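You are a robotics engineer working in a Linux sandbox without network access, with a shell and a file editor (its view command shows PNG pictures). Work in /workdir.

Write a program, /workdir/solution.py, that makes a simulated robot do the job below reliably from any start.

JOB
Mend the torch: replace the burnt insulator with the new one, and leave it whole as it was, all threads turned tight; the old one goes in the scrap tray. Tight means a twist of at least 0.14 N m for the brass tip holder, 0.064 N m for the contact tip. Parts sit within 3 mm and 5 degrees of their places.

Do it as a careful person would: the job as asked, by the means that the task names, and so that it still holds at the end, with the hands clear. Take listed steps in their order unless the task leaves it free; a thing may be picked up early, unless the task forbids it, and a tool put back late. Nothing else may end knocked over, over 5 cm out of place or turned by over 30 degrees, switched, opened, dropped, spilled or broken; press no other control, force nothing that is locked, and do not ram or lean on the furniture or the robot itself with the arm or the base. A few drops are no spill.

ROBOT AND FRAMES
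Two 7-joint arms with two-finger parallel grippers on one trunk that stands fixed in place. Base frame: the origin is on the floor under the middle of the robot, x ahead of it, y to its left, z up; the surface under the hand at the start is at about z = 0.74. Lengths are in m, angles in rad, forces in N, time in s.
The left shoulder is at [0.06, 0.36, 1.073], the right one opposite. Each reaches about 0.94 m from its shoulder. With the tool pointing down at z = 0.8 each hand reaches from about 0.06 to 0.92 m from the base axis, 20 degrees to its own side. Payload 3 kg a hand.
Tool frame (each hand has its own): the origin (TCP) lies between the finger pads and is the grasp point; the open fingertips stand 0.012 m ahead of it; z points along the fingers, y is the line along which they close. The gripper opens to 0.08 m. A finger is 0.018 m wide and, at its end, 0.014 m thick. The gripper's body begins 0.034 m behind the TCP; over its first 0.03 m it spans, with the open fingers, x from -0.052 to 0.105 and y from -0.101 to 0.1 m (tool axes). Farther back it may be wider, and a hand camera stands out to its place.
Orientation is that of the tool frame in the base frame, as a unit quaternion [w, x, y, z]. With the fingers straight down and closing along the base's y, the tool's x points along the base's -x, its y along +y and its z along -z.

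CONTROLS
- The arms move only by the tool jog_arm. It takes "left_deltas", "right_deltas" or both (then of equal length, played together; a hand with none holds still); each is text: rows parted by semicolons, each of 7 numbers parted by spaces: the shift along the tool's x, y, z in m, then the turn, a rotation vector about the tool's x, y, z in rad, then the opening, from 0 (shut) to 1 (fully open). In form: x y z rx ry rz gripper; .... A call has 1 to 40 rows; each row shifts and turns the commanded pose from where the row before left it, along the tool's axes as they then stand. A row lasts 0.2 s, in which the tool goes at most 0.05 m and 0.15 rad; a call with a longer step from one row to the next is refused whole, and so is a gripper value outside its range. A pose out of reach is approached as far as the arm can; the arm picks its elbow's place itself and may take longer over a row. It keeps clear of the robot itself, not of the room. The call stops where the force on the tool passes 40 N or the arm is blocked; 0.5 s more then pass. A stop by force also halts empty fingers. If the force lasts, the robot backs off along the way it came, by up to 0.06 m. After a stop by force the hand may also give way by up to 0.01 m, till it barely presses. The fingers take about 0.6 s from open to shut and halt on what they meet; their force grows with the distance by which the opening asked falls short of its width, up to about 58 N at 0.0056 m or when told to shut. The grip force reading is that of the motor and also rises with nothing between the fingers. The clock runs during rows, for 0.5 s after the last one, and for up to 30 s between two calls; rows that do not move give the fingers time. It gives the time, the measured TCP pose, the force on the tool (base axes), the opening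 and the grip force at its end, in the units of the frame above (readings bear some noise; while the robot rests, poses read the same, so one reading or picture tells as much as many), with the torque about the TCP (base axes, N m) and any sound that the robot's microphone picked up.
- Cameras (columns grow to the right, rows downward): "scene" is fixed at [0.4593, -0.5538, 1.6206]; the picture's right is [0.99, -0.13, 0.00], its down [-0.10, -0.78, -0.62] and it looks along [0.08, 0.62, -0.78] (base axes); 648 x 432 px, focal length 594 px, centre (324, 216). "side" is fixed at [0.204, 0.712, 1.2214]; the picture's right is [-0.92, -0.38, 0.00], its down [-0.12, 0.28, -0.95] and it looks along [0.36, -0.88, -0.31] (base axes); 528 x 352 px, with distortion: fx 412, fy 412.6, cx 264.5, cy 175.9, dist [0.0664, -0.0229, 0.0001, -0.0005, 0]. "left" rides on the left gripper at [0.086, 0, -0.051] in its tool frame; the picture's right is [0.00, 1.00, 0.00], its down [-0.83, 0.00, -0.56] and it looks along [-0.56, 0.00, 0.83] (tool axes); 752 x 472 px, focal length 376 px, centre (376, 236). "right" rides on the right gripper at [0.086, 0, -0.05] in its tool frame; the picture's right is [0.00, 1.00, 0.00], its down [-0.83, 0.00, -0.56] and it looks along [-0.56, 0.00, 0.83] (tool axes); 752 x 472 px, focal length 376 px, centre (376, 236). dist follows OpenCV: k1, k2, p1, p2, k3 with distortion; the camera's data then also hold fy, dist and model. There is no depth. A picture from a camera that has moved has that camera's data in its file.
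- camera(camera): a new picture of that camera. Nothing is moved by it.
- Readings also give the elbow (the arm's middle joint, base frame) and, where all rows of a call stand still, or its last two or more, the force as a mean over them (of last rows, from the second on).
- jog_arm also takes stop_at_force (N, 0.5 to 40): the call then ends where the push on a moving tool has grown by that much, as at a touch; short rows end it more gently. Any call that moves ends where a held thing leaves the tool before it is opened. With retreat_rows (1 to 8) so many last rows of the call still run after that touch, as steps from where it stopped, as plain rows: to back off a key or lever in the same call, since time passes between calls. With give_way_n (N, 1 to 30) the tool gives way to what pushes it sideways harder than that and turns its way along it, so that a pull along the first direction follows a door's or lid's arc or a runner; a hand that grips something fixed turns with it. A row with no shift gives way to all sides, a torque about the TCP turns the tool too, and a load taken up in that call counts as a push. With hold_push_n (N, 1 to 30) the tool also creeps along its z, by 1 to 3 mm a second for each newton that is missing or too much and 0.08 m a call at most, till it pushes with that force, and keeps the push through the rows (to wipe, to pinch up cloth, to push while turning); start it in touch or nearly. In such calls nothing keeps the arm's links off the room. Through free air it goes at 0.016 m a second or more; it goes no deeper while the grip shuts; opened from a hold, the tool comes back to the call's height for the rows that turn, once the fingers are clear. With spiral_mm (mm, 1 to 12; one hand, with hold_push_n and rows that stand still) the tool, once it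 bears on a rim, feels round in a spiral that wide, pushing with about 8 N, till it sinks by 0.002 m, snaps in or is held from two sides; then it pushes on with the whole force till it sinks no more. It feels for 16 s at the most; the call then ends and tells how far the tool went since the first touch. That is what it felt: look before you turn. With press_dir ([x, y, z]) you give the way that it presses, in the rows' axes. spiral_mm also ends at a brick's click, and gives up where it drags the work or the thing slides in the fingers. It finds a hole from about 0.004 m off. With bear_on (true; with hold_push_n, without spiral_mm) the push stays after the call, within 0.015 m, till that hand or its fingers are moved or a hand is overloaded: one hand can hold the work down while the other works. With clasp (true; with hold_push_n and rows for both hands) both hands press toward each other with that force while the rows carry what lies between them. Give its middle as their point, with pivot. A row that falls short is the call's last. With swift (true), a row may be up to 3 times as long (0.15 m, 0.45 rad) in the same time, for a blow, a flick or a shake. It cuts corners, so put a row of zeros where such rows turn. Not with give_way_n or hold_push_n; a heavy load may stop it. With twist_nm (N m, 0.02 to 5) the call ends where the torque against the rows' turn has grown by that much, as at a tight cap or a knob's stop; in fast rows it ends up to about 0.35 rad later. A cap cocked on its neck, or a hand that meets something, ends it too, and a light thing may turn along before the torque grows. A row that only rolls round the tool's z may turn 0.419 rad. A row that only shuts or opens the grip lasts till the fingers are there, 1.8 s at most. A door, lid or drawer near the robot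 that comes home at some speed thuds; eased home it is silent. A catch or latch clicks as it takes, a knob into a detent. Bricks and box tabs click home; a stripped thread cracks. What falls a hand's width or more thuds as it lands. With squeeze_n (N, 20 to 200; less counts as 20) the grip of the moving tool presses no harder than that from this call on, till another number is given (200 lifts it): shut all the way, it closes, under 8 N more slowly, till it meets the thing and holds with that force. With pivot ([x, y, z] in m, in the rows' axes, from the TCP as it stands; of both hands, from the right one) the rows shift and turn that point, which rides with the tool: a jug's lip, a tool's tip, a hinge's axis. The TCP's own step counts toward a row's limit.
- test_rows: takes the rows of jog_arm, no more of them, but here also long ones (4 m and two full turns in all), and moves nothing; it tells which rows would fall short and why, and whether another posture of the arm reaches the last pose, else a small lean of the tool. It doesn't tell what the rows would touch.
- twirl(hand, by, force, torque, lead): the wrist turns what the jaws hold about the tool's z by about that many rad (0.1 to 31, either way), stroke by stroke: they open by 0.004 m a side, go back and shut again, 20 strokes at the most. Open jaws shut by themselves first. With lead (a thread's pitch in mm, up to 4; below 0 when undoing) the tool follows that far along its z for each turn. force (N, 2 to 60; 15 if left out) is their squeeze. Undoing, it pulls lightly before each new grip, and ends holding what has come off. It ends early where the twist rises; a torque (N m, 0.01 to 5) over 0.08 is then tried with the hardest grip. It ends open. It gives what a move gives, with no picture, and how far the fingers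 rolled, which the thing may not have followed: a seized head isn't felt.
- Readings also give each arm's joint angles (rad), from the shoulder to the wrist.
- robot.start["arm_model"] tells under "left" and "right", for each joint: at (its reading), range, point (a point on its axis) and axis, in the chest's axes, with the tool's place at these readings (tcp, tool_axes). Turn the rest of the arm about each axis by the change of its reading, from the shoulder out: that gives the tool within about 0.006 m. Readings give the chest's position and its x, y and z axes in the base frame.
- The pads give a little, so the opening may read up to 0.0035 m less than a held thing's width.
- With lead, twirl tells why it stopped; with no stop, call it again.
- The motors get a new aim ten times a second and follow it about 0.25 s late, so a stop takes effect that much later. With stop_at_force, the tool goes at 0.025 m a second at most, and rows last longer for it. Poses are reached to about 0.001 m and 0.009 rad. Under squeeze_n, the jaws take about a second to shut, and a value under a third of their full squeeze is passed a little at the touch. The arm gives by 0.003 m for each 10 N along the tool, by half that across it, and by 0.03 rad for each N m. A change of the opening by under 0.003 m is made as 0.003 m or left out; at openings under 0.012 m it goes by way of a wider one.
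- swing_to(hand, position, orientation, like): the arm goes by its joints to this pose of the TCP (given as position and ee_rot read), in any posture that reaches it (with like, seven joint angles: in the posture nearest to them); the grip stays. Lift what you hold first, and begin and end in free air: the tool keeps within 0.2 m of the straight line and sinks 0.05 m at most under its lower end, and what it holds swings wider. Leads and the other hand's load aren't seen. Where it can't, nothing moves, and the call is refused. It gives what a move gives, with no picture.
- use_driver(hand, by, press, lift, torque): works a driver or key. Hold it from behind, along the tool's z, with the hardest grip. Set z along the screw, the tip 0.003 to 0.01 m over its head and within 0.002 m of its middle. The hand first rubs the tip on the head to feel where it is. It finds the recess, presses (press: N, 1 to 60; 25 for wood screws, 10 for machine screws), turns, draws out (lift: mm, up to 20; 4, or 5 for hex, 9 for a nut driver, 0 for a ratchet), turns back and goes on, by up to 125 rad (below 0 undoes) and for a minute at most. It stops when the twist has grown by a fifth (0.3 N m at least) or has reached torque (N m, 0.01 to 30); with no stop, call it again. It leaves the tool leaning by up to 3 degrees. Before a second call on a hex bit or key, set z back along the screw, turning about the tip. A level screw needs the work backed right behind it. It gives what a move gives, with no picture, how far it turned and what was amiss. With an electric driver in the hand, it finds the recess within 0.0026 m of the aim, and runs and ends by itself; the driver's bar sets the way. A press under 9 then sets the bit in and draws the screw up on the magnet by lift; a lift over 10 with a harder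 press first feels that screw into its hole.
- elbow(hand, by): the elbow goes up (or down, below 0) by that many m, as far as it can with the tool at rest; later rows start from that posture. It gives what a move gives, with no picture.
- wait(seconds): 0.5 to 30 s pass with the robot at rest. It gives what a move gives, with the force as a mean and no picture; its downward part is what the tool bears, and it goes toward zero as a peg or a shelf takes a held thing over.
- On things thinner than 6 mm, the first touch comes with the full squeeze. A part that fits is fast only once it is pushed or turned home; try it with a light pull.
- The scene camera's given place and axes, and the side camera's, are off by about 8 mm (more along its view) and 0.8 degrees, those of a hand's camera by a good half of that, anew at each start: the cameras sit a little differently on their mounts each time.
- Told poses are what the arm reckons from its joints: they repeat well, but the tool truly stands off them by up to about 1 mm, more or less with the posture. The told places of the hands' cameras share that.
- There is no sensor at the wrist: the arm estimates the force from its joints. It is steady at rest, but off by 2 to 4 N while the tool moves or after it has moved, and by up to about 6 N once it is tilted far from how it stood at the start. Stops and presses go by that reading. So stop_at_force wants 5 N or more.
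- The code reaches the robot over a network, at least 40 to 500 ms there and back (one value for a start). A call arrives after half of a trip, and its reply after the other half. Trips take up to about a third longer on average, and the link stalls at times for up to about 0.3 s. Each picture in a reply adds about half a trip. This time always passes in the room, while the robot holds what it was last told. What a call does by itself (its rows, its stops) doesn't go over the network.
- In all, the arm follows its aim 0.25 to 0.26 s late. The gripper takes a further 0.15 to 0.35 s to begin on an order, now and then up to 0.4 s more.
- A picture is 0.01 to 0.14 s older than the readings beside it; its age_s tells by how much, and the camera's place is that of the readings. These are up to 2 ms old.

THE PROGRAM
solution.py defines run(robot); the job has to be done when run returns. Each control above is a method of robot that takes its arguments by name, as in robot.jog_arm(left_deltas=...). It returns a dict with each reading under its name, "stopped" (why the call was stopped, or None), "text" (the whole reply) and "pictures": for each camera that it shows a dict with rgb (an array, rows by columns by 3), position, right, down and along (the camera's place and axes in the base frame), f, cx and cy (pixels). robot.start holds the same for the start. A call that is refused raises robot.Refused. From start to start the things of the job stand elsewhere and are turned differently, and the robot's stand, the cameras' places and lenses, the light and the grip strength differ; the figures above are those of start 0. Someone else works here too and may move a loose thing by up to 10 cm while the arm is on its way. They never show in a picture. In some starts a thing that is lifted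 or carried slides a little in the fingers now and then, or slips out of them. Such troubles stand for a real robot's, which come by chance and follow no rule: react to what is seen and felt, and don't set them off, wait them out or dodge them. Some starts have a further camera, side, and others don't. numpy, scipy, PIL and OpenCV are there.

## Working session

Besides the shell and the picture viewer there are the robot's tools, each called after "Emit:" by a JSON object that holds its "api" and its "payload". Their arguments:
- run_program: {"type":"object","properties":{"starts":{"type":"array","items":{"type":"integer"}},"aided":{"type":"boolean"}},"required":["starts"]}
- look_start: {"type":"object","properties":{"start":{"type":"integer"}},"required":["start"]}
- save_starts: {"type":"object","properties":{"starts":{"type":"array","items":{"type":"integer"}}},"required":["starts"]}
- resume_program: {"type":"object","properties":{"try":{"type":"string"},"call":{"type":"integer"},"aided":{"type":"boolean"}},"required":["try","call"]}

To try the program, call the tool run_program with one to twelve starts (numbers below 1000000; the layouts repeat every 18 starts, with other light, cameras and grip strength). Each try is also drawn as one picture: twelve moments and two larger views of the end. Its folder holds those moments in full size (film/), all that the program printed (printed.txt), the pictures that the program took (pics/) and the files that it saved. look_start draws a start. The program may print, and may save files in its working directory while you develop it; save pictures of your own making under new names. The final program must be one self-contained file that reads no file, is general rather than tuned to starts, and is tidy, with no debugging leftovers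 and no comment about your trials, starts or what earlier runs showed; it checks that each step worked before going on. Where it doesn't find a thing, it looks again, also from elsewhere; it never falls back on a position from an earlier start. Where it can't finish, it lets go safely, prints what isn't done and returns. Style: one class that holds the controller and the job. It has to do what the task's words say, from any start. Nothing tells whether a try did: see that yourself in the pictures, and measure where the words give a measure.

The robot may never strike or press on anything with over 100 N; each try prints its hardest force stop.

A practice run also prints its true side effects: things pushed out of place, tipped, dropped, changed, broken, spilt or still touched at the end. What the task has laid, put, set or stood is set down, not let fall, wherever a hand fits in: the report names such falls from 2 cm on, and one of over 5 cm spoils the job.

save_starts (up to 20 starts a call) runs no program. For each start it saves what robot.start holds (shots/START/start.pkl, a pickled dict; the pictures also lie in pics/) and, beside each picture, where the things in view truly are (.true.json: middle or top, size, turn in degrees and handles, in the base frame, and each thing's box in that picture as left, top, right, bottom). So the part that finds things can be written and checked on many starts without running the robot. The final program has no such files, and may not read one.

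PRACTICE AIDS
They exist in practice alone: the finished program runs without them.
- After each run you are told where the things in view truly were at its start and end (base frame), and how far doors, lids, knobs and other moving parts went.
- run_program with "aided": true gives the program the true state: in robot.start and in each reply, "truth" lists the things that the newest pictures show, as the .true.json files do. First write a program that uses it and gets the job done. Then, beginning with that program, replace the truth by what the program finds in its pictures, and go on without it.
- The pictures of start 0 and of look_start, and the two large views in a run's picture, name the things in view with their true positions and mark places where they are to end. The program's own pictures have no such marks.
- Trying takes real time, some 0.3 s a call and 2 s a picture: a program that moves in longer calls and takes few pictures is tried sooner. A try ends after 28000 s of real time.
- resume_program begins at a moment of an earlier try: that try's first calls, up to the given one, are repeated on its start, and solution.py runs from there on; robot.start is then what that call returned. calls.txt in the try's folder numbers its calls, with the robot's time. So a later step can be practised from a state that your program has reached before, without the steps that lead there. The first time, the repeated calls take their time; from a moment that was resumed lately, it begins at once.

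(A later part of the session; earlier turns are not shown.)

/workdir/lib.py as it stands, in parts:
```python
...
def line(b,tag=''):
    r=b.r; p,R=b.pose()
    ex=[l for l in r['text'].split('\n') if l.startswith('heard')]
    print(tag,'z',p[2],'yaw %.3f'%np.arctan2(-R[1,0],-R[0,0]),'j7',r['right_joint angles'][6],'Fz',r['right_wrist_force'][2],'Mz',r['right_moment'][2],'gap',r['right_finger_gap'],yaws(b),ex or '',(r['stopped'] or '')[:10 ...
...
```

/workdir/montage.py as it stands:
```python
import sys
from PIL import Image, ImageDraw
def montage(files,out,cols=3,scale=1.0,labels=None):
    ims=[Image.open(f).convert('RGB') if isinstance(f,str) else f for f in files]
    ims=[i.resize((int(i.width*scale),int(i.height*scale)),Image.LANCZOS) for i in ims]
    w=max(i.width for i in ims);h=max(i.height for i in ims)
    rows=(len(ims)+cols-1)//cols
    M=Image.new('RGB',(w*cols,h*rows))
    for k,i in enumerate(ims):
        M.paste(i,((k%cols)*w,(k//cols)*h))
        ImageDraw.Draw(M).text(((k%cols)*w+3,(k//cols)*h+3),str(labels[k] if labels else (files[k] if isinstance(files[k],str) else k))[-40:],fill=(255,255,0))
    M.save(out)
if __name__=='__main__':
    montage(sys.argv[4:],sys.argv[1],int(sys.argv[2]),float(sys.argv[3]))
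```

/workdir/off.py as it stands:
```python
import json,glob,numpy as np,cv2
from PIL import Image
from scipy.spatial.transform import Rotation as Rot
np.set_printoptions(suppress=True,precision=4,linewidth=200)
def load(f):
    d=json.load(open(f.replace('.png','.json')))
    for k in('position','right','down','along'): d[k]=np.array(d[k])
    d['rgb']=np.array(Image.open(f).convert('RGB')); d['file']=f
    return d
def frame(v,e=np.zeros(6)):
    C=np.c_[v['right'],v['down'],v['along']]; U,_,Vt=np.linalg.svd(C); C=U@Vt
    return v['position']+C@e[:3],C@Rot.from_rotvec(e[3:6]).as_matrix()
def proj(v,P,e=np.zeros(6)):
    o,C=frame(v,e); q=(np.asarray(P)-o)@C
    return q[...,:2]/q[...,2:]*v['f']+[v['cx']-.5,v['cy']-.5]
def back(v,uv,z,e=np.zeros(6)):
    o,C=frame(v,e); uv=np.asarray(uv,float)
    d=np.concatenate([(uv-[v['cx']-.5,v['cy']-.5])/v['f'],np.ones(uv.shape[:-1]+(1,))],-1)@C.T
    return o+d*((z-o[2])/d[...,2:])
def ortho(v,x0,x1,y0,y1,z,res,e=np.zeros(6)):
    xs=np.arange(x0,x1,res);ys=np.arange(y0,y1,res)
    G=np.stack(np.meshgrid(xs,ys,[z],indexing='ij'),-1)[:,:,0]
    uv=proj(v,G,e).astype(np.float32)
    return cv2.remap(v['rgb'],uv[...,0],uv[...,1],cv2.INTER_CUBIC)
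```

View /workdir/tmp/a.png

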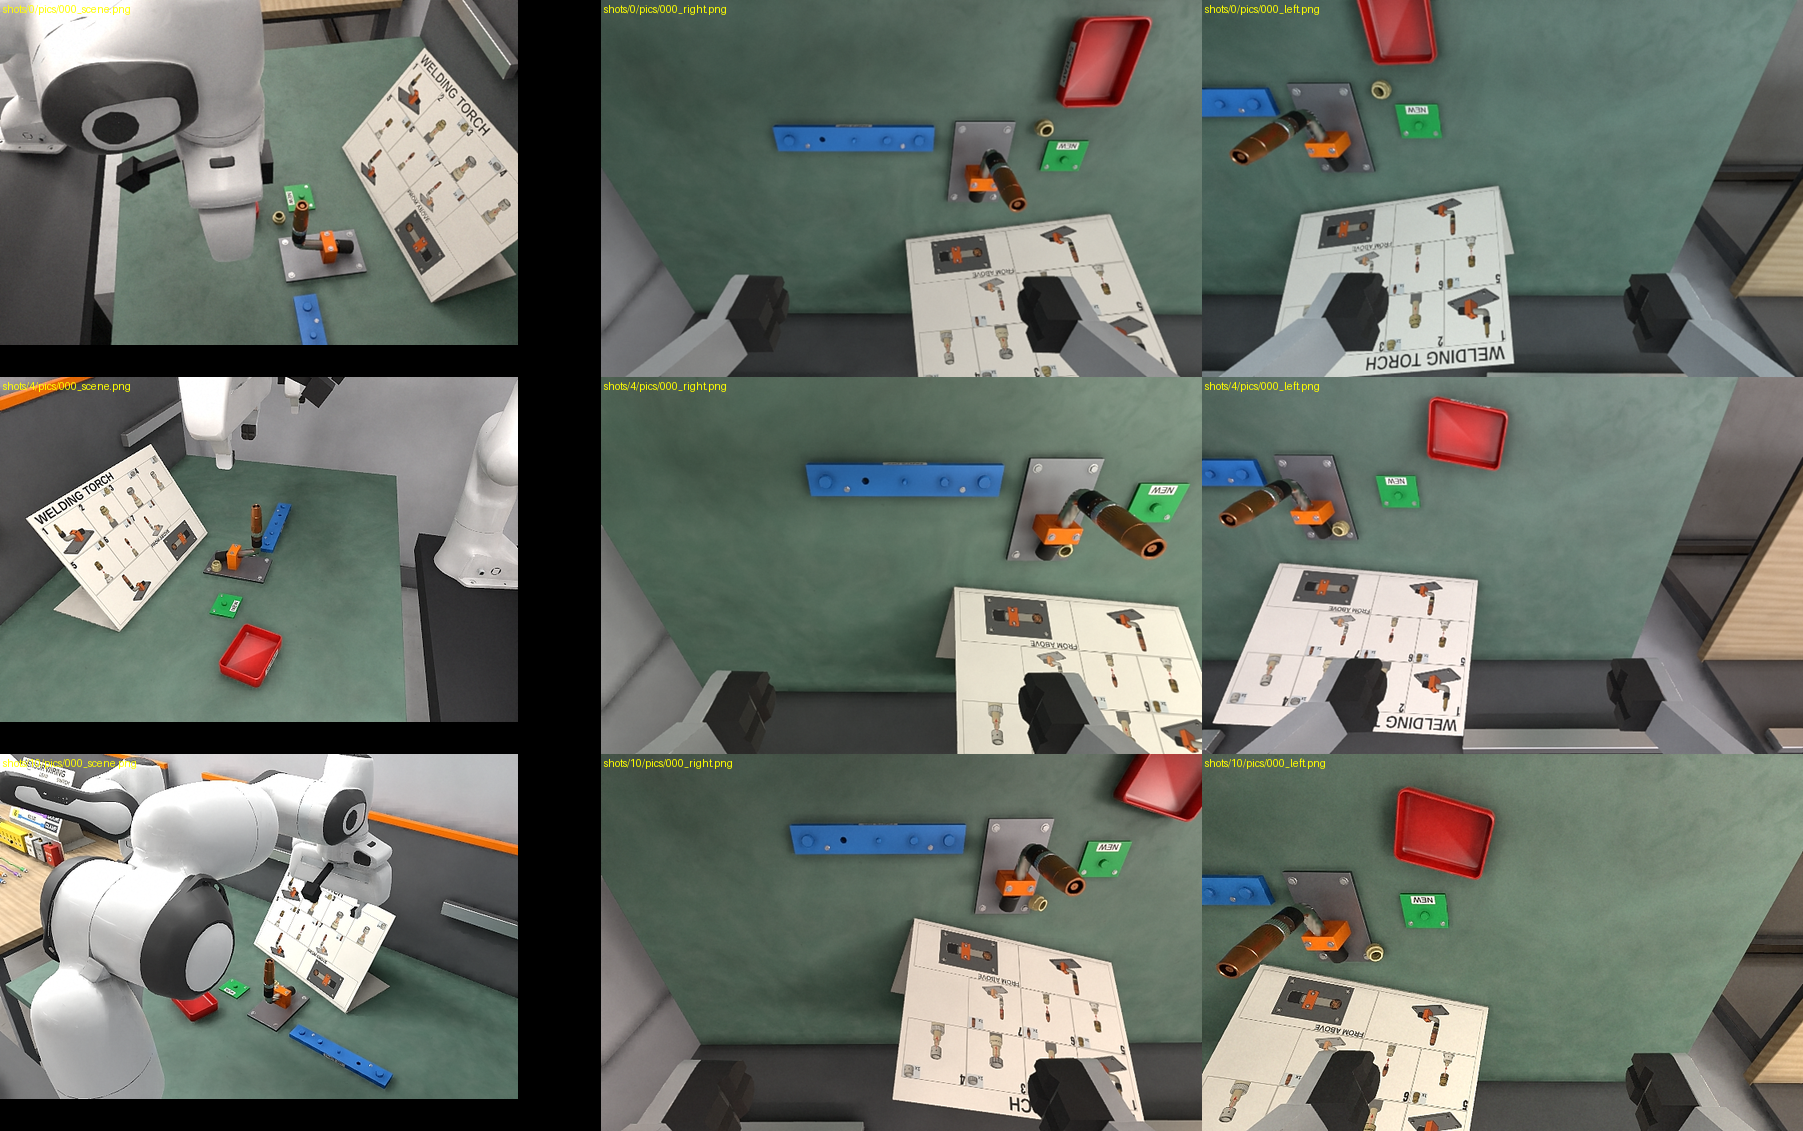

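```bash
cd /workdir && cat e2.py | head -50; tail -30 runs/006_start0/solution.py; python3 montage.py tmp/a.png 4 0.6 $(ls runs/006_start0/pics/*right.png | tail -n +2) runs/006_start0/pics/04[14]_left.png
```

```text
def lookat(campos,target,up=(0,0,1)):
    # tool pose such that camera at campos looks at target
    al=np.array(target,float)-campos; al/=np.linalg.norm(al)
    dn=-np.array(up,float); dn-=al*(dn@al); dn/=np.linalg.norm(dn)
    rt=np.cross(dn,al)
    C=np.c_[rt,dn,al]; Ct=np.array([[0,1,0],[-0.8278,0,-0.561],[-0.561,0,0.8278]]).T
    R=C@Ct.T
    R=Rot.from_matrix(R).as_matrix()
    return np.array(campos)-R@[0.086,0,-0.05],R
def run(robot):
    b=Base(robot)
    T=np.array([0.59,-0.1,0])
    b.move([0.59,-0.1,1.0],DOWN); b.show('a')
    for d in ([0,0,0],[0.0003,0,0],[0.0003,0,0],[0.0003,0,0],[0.0003,0,0],[0.0003,0,0],[-0.0003,0,0],[-0.0003,0,0],[-0.0003,0,0],[-0.0003,0,0],[-0.0003,0,0],[-0.0003,0,0],[-0.0003,0,0],[0,0.0005,0],[0,0.0005,0],[0,0.0005,0],[0,-0.0005,0],[0,-0.0005,0],[0,-0.0005,0],[0,-0.0005,0],[0,0,0.01],[0,0,0.01],[0,0,-0.01],[0,0,-0.01]):
        b.jog([[*d,0,0,0,1]]); b.show(str(d))
    b.r=robot.wait(seconds=2); b.show('wait')
    for i in range(6):
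        b.move([0.59,-0.1,1.0],DOWN); b.show('conv')
    b.move([0.55,-0.3,1.1],DOWN)
    # left hand as observer
    R=Rz(-np.pi/2)@Ry(-1.0)@DOWN
    r=robot.swing_to(hand='left',position=[0.59,0.05,0.95],orientation=list(np.roll(Rot.from_matrix(R).as_quat(),1))); b.r=r; b.show('sw','left')
    b.cam('left')
    b.move([0.59,0.0,0.93],R,h='left'); b.show('l','left'); b.cam('left')
    print(b.c['truth'])
        for i in range(0,len(rows),40):
            s.jog(rows[i:i+40],h,**k)
            if s.r['stopped']: break
        return s.r
    def up(s,dz,h='right',**k):
        return s.move(s.cmd[h][0]+[0,0,dz],h=h,**k)
    def setgrip(s,g,h='right',**k):
        return s.jog([[0]*6+[g]],h,**k)
    def twirl(s,h='right',**k):
        s.r=s.robot.twirl(hand=h,**k); s.sync(h); s.grip[h]=s.r[h+'_finger_gap']/0.08 if s.r[h+'_grip_force']<3 else 0
        s.show('twirl %s'%k); return s.r
    def cam(s,c='right'):
        s.c=s.robot.camera(camera=c); return s.c['pictures'][c]
    def truth(s,*names):
        for t in (s.c if hasattr(s,'c') else s.r).get('truth',[]):
            if not names or any(n in t['name'] for n in names): print('    T',t['name'],t.get('centre'),t['size'],'yaw',t['yaw'],'tilt',t.get('tilt'),t.get('foot_top_z'))
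def run(robot):
    b=Base(robot)
    X,Y=0.59,-0.1
    b.move([0.45,0.35,1.2],h='left')
    for (x,y,z,yaws) in [(X,Y,0.975,(-1.0,0,1.57,3.14)),(X,Y-0.175,0.975,(3.14,1.57,0)),(X,Y-0.2,0.86,(0.3,1.57,2.8)),(X,Y-0.26,0.80,(2.8,1.57,0.3)),(X,Y-0.13,0.80,(1.57,))]:
        for a in yaws:
            b.move([x,y,z],Rz(a)@DOWN,tail=1); b.show('v'); b.cam()
    b.move([X,Y-0.13,1.0])
    R=Rz(-np.pi/2)@Ry(-1.0)@DOWN
    b.move([0.45,-0.15,1.0],DOWN,g=0.4)
    b.r=robot.swing_to(hand='left',position=[0.45,0.05,1.09],orientation=quat(R)); b.sync('left')
    for a in (0,0.785,1.57,3.14):
        b.move([0.45,-0.15,1.0],Rz(a)@DOWN,tail=1); b.show('h'); b.cam('left'); 
    b.move([0.45,-0.15,1.0],Rz(1.57)@DOWN,g=1,tail=3); b.show('h'); b.cam('left'); 
```

View /workdir/tmp/a.png

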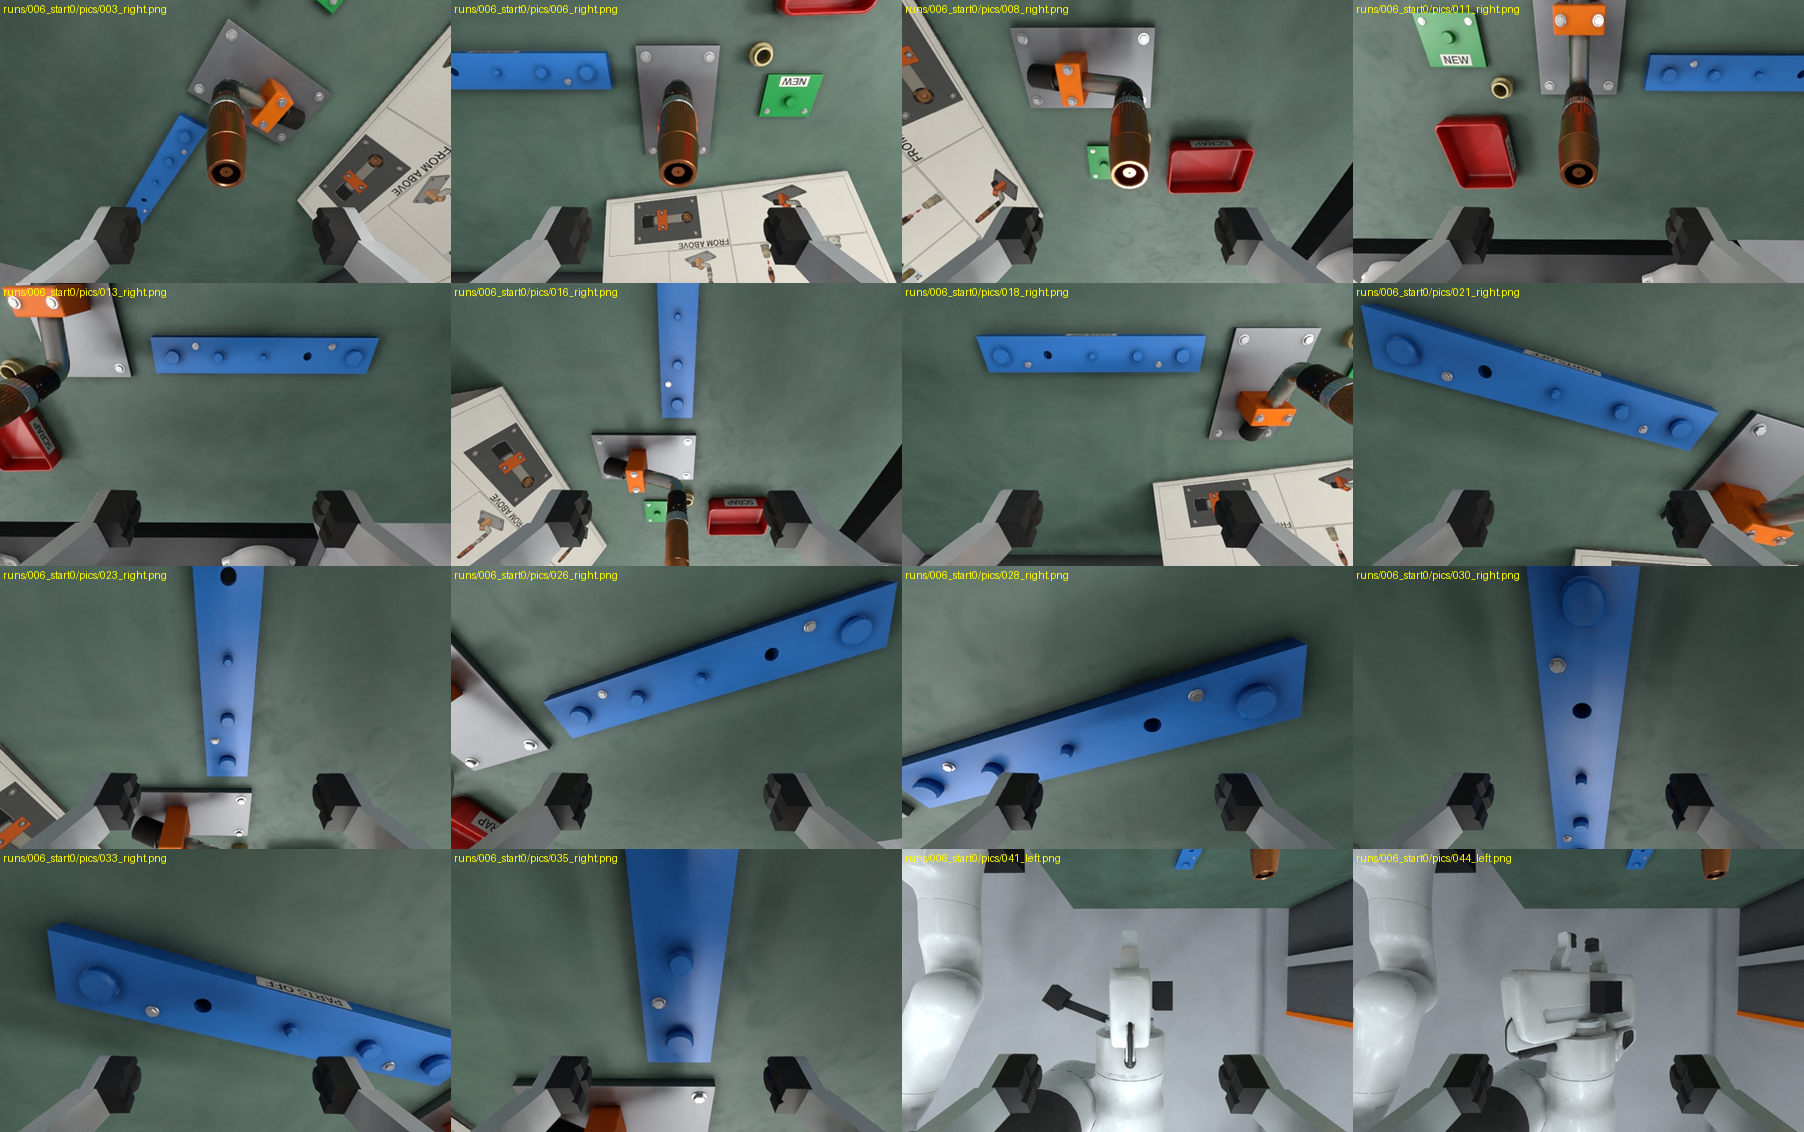

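```bash
cd /workdir && cat > o3.py <<'E'
from off import *
from montage import montage
e=np.load('tmp/e0.npy')
V={int(f[-13:-10]):load(f) for f in sorted(glob.glob('runs/006_start0/pics/*right.png'))[1:]}
X,Y=0.5892,-0.1
def box(x0,x1,y0,y1,z0,z1):
    c=np.array([[x,y,z] for x in(x0,x1) for y in(y0,y1) for z in(z0,z1)])
    return [(c[i],c[j]) for i in range(8) for j in range(i) if bin(i^j).count('1')==1]
def circ(c,r,ax=2):
    a=np.linspace(0,2*np.pi,33);P=np.c_[np.cos(a),np.sin(a),0*a]*r
    if ax==0:P=P[:,[2,0,1]]
    P=P+c;return list(zip(P[:-1],P[1:]))
L=box(X-0.03,X+0.13,Y-0.05,Y+0.05,0.748,0.748)+box(X+0.057,X+0.083,Y-0.024,Y+0.024,0.748,0.815)+circ([X+0.118,Y,0.79],0.016,0)
for k,(dy,r,h) in enumerate(((-0.112,0.0105,0.008),(0,0.004,0.008),(0.056,0.007,0.008),(0.112,0.009,0.008))):
    L+=circ([0.5891,-0.3199+dy,0.752],r)+circ([0.5891,-0.3199+dy,0.752+h],r)
def draw(i,c,half,S=3):
    v=V[i];im=cv2.resize(v['rgb'],None,fx=S,fy=S,interpolation=cv2.INTER_CUBIC)
    for a,b in L:
        o,C=frame(v,e)
        if (a-o)@C[:,2]<0.02: continue
        p=(proj(v,np.array([a,b]),e)+.5)*S-.5
        cv2.line(im,*[tuple(int(x) for x in np.round(q*16)) for q in p],(255,255,0),1,cv2.LINE_AA,4)
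    u=(proj(v,np.array(c),e)*S).astype(int)
    return Image.fromarray(im).crop((u[0]-half,u[1]-half,u[0]+half,u[1]+half))
montage([draw(i,[X+0.06,Y,0.78],330) for i in (3,8,11,16,18,6)],'tmp/a.png',3,0.9)
montage([draw(i,[0.589,-0.32+dy,0.755],150,4) for dy,ii in ((-0.112,(21,26,28,30,33)),(0,(21,23,26,30,33)),(0.056,(21,23,26,35,30)),(0.112,(21,23,26,35,18))) for i in ii],'tmp/b.png',5,1)
E
python3 o3.py
```

```text
(no output)
```

View /workdir/tmp/a.png

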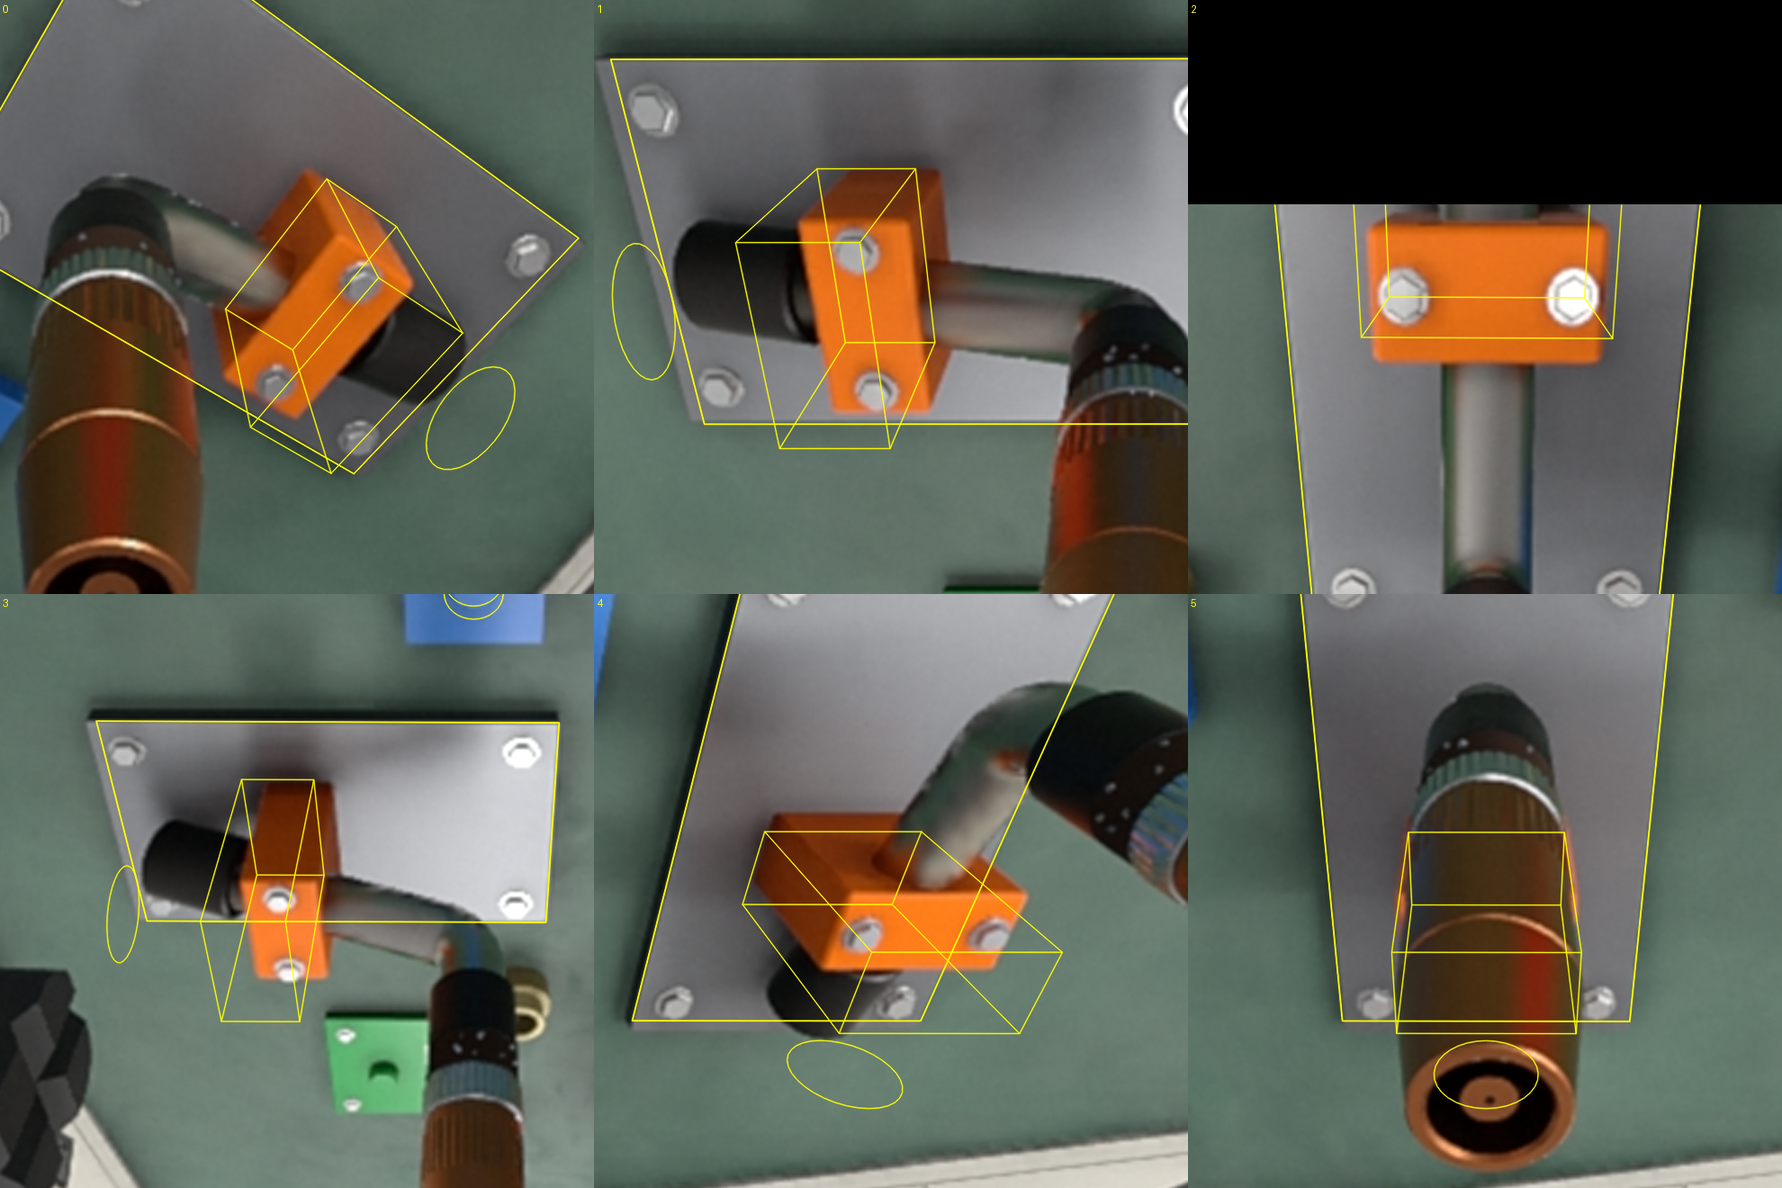

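View /workdir/tmp/b.png

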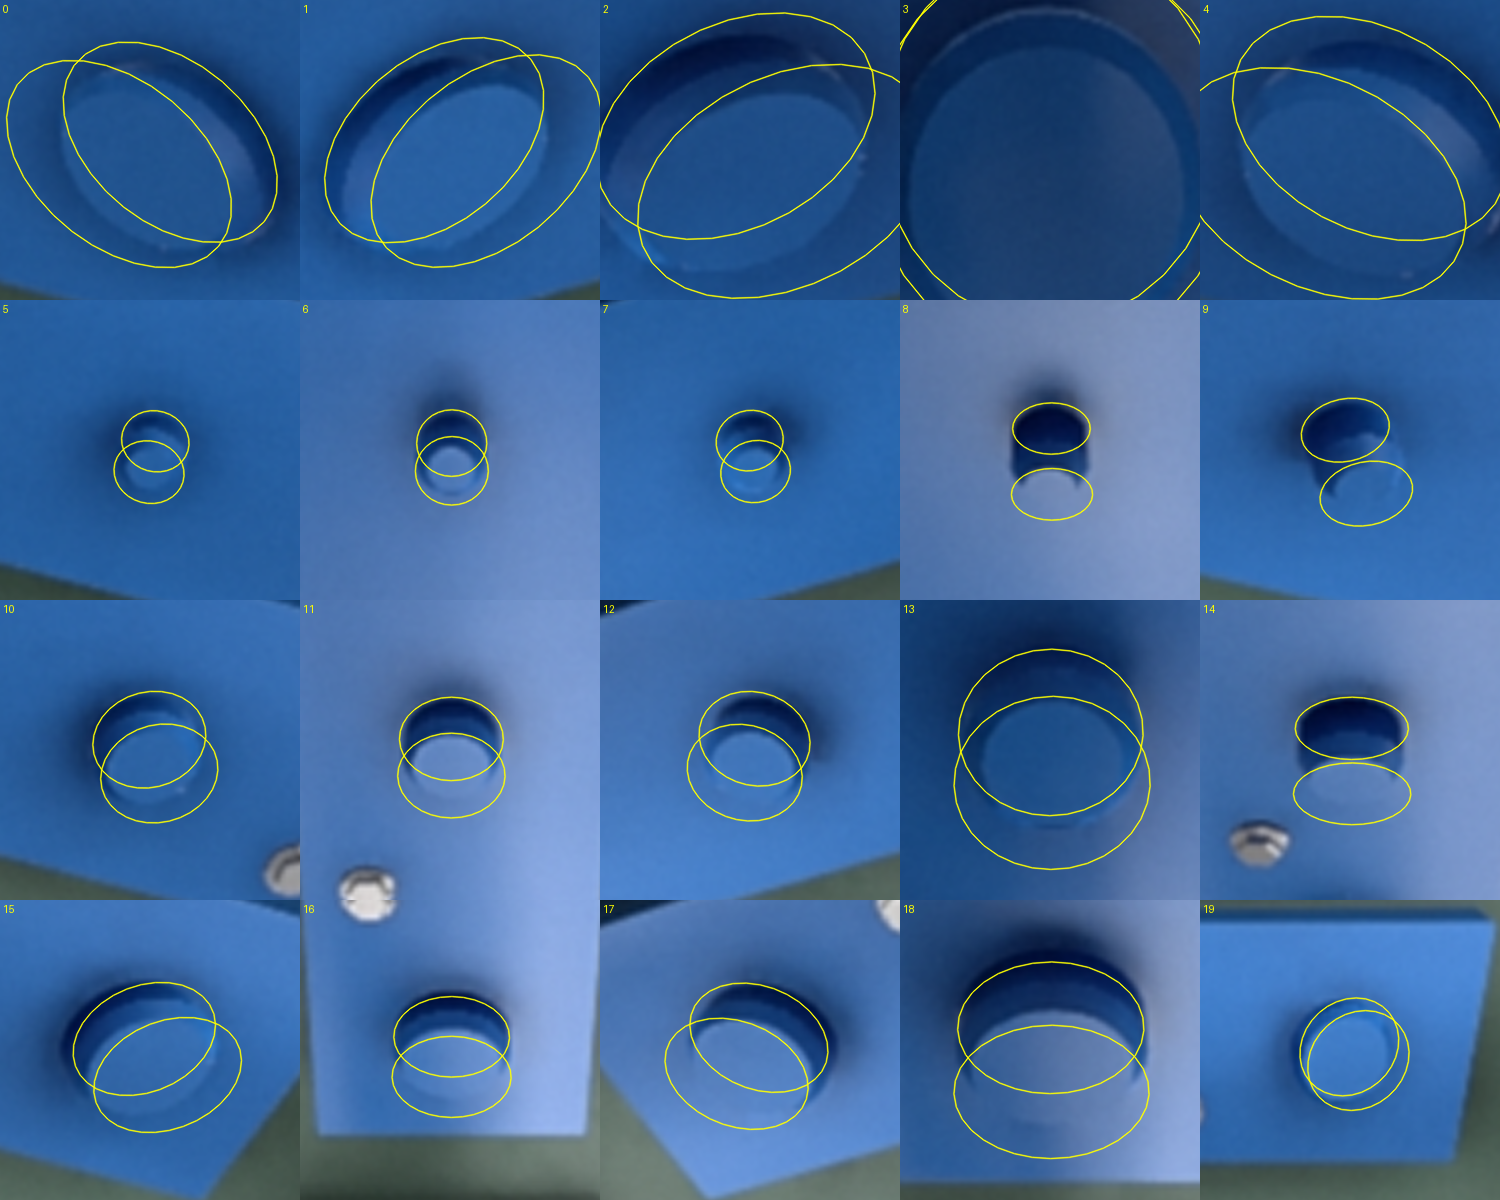

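```bash
cd /workdir && cat > o4.py <<'E'
from off import *
from scipy.ndimage import map_coordinates, gaussian_filter
from scipy.optimize import minimize
e=np.load('tmp/e0.npy')
V={int(f[-13:-10]):load(f) for f in sorted(glob.glob('runs/006_start0/pics/*right.png'))[1:]}
X,Y=0.5892,-0.1
def tri(obs):
    A=np.zeros((3,3));b=np.zeros(3)
    for k,(u,w) in obs:
        i=(3,8,11,16,18,6)[k];v=V[i]
        c=(proj(v,np.array([X+0.06,Y,0.78]),e)*3).astype(int)
        uv=(np.array([u-594*(k%3),w-594*(k//3)])/0.9+c-330+.5)/3-.5
        o,C=frame(v,e);d=back(v,uv,0.7,e)-o;d/=np.linalg.norm(d);M=np.eye(3)-np.outer(d,d);A+=M;b+=M@o
    return np.linalg.solve(A,b)-[X,Y,0]
print('clamp near -y',tri([(0,(347,234)),(1,(912,219)),(2,(1602,362)),(3,(325,878)),(4,(850,893))]))
print('clamp far -y',tri([(0,(412,283)),(1,(799,219)),(2,(1609,226)),(3,(240,878)),(4,(821,969))]))
print('clamp far +y',tri([(0,(294,417)),(1,(834,412)),(2,(1367,226)),(3,(257,978)),(4,(996,969))]))
print('bolt',tri([(0,(361,283)),(1,(856,252)),(2,(1574,296)),(3,(279,901)),(4,(861,937))]))
print('handle end',tri([(1,(676,272)),(3,(144,868))]))
print('handle start',tri([(1,(783,285)),(3,(220,880))]))
print('plate bolt far -y',tri([(0,(528,257)),(1,(652,112)),(3,(126,752)),(4,(674,1003))]))
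print('plate corner',tri([(0,(583,246)),(1,(597,60)),(3,(87,721)),(4,(632,1030))]))
for dy,r,ii in ((-0.112,0.0085,(21,26,28,30,33,18,13)),(0,0.0028,(21,23,26,30,33,28)),(0.056,0.0055,(21,23,26,35,30,33)),(0.112,0.008,(21,23,26,35,18,13))):
    G={i:gaussian_filter(np.log(V[i]['rgb'].astype(float).sum(2)+10),0.7) for i in ii}
    a=np.linspace(0,2*np.pi,60,endpoint=False);N=np.c_[np.cos(a),np.sin(a),0*a]
    def f(x):
        s=0
        for i in ii:
            P=x[:3]/1000+[0.5891,-0.3199+dy,0.758];r_=r+x[3]/1000
            p,q=proj(V[i],P+N*(r_-0.0003),e),proj(V[i],P+N*(r_+0.0003),e)
            s+=np.sqrt(np.abs(map_coordinates(G[i],p.T[::-1],order=1)-map_coordinates(G[i],q.T[::-1],order=1))).mean()
        return -s
    rs=sorted([minimize(f,np.random.randn(4)*[.5,.5,1,.5],method='Nelder-Mead') for _ in range(12)],key=lambda r:r.fun)
    for q in rs[:3]: print(dy,q.x+[0,0,758,r*1000],q.fun)
E
python3 o4.py; python3 - <<'E'
import pickle,numpy as np
st=pickle.load(open('/workdir/shots/0/start.pkl','rb'))
print(st.keys()); import pprint; pprint.pprint(st['arm_model'],width=200); print(st['text'][:1500]); print({k:v for k,v in st['pictures']['right'].items() if k!='rgb'})
E
```

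```text
clamp near -y [ 0.0547 -0.0083  0.7778]
clamp far -y [ 0.0815 -0.0086  0.7773]
clamp far +y [0.0659 0.0057 0.8206]
bolt [ 0.0669 -0.0059  0.7851]
handle end [ 0.115  -0.0047  0.7735]
handle start [ 0.0878 -0.0023  0.7767]
plate bolt far -y [0.159  0.0031 0.6811]
plate corner [0.185  0.0016 0.66  ]
-0.112 [  0.2479   1.9887 759.2151   8.0429] -2.0578792723522503
-0.112 [  0.2478   1.9885 759.2149   8.0428] -2.0578792318414534
-0.112 [  0.2429   1.9613 756.8803   9.6806] -1.9677542601674671
0 [  0.1745  -0.0695 758.7794   2.3823] -1.9459981536106454
0 [  0.1745  -0.0694 758.7793   2.3823] -1.945998148957794
0 [  0.1751  -0.0682 758.7784   2.383 ] -1.9459981458801572
0.056 [ -0.038   -0.9905 758.9578   5.1036] -1.8914178731171498
0.056 [ -0.0379  -0.9908 758.9583   5.1036] -1.891417861242111
0.056 [ -0.0297  -0.9957 758.943    5.0928] -1.8913423012553776
0.112 [  0.0656  -2.1361 758.7835   7.4895] -1.9003694006281437
0.112 [  0.0656  -2.1362 758.7835   7.4895] -1.9003693980161798
0.112 [  0.0656  -2.1362 758.7835   7.4895] -1.9003693965314739
dict_keys(['stopped', 'text', 'time', 'left_position', 'left_ee_rot', 'left_wrist_force', 'left_moment', 'left_finger_gap', 'left_grip_force', 'left_joint angles', 'left_elbow', 'right_position', 'right_ee_rot', 'right_wrist_force', 'right_moment', 'right_finger_gap', 'right_grip_force', 'right_joint angles', 'right_elbow', 'chest position', 'chest axes', 'pictures', 'arm_model'])
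{'left': {'at': [0.16668, -0.25499, 0.15987, 2.07014, 0.04171, 1.32418, 0.31154],
          'axis': [[0.0, 0.0, -1.0], [0.1659, 0.9861, 0.0], [0.2488, -0.0419, -0.9676], [0.3158, 0.948, 0.0402], [-0.923, 0.2971, 0.2447], [0.3064, 0.9519, -0.0002], [0.0006, 0.0, 1.0]],
          'point': [[0.06, 0.36, 0.0], [0.06, 0.36, 0.0], [-0.0186, 0.3732, 0.3058], [0.0569, 0.3472, 0.3263], [0.4295, 0.2237, 0.3123], [0.4295, 0.2237, 0.3123], [0.5132, 0.1967, 0.2053]],
          'range': [[-2.86234, 2.86234], [-1.72788, 1.72788], [-2.86234, 2.86234], [0.10472, 3.03687], [-2.86234, 2.86234], [-0.57596, 3.12414], [-3.64774, 2.07694]],
          'slides': [False, False, False, False, False, False, False],
          'tcp': [0.5131, 0.1967, 0.1053],
          'tool_axes': [[-1.0, -0.0001, 0.0006], [-0.0001, 1.0, 0.0], [-0.0006, 0.0, -1.0]]},
 'right': {'at': [0.15027, -0.45623, 0.12339, 2.27975, 0.0562, 1.31703, 0.24679],
           'axis': [[0.0, 0.0, 1.0], [-0.1497, 0.9887, 0.0], [-0.4357, -0.066, 0.8977], [-0.2579, 0.9646, -0.0543], [0.9382, 0.2366, -0.2526], [-0.2445, 0.9696, 0.0002], [-0.0016, -0.0002, -1.0]],
           'point': [[0.06, -0.36, 0.0], [0.06, -0.36, 0.0], [-0.0777, -0.3809, 0.2837], [-0.0065, -0.3598, 0.3197], [0.3728, -0.2594, 0.3025], [0.3728, -0.2594, 0.3025], [0.4579, -0.2379, 0.1953]],
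           'range': [[-2.86234, 2.86234], [-1.72788, 1.72788], [-2.86234, 2.86234], [0.10472, 3.03687], [-2.86234, 2.86234], [-0.57596, 3.12414], [-3.64774, 2.07694]],
           'slides': [False, False, False, False, False, False, False],
           'tcp': [0.4578, -0.2379, 0.0953],
           'tool_axes': [[-1.0, -0.0002, 0.0016], [-0.0002, 1.0, -0.0002], [-0.0016, -0.0002, -1.0]]}}
time: 0.0
left_position: [0.5129, 0.197, 1.1781]
left_ee_rot: [0.0, 0.0, 1.0, 0.0]
left_wrist_force: [0.0, 0.0, 0.0]
left_moment: [0.0, 0.0, 0.0]
left_finger_gap: 0.08
left_grip_force: 0.1
left_joint angles: [0.168, -0.255, 0.161, 2.07, 0.042, 1.325, 0.311]
left_elbow: [0.0572, 0.3471, 1.3988]
right_position: [0.4579, -0.2378, 1.1683]
right_ee_rot: [-0.001, 0.0, 1.0, 0.0]
right_wrist_force: [0.0, 0.0, 0.0]
right_moment: [0.0, 0.0, 0.0]
right_finger_gap: 0.08
right_grip_force: 0.0
right_joint angles: [0.15, -0.456, 0.124, 2.279, 0.056, 1.318, 0.246]
right_elbow: [-0.0059, -0.36, 1.393]
chest position: [0.0, -0.0, 1.0726]
chest axes: [[1.0, 0.0004, 0.0], [-0.0004, 1.0, 0.0], [0.0, 0.0, 1.0]]
{'position': array([ 0.3714, -0.238 ,  1.2201]), 'right': array([-1.e-04,  1.e+00, -7.e-04]), 'down': array([8.278e-01, 5.000e-04, 5.610e-01]), 'along': array([ 5.610e-01, -6.000e-04, -8.278e-01]), 'f': 375.8, 'cx': 376.0, 'cy': 236.0, 'age_s': 0.035}
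```

```bash
cd /workdir && sed -i 's/    for k,(u,w) in obs:/    for k,(u,w) in [o for o in obs if o[0]]:/' o4.py && python3 o4.py | head -8
python3 - <<'E'
import sys; sys.path.insert(0,'/workdir')
from off import *
from montage import montage
ims=[]
for s in range(18):
    v=load(f'/workdir/shots/{s}/pics/000_right.png')
    ims.append(Image.fromarray(v['rgb']))
montage(ims,'/workdir/tmp/a.png',4,0.62)
E
```

```text
clamp near -y [ 0.049  -0.024   0.7974]
clamp far -y [ 0.0744 -0.0238  0.7972]
clamp far +y [0.074  0.0234 0.7979]
bolt [ 0.0622 -0.0175  0.8001]
handle end [ 0.115  -0.0047  0.7735]
handle start [ 0.0878 -0.0023  0.7767]
plate bolt far -y [ 0.1214 -0.038   0.75  ]
plate corner [ 0.1332 -0.0499  0.7487]
```

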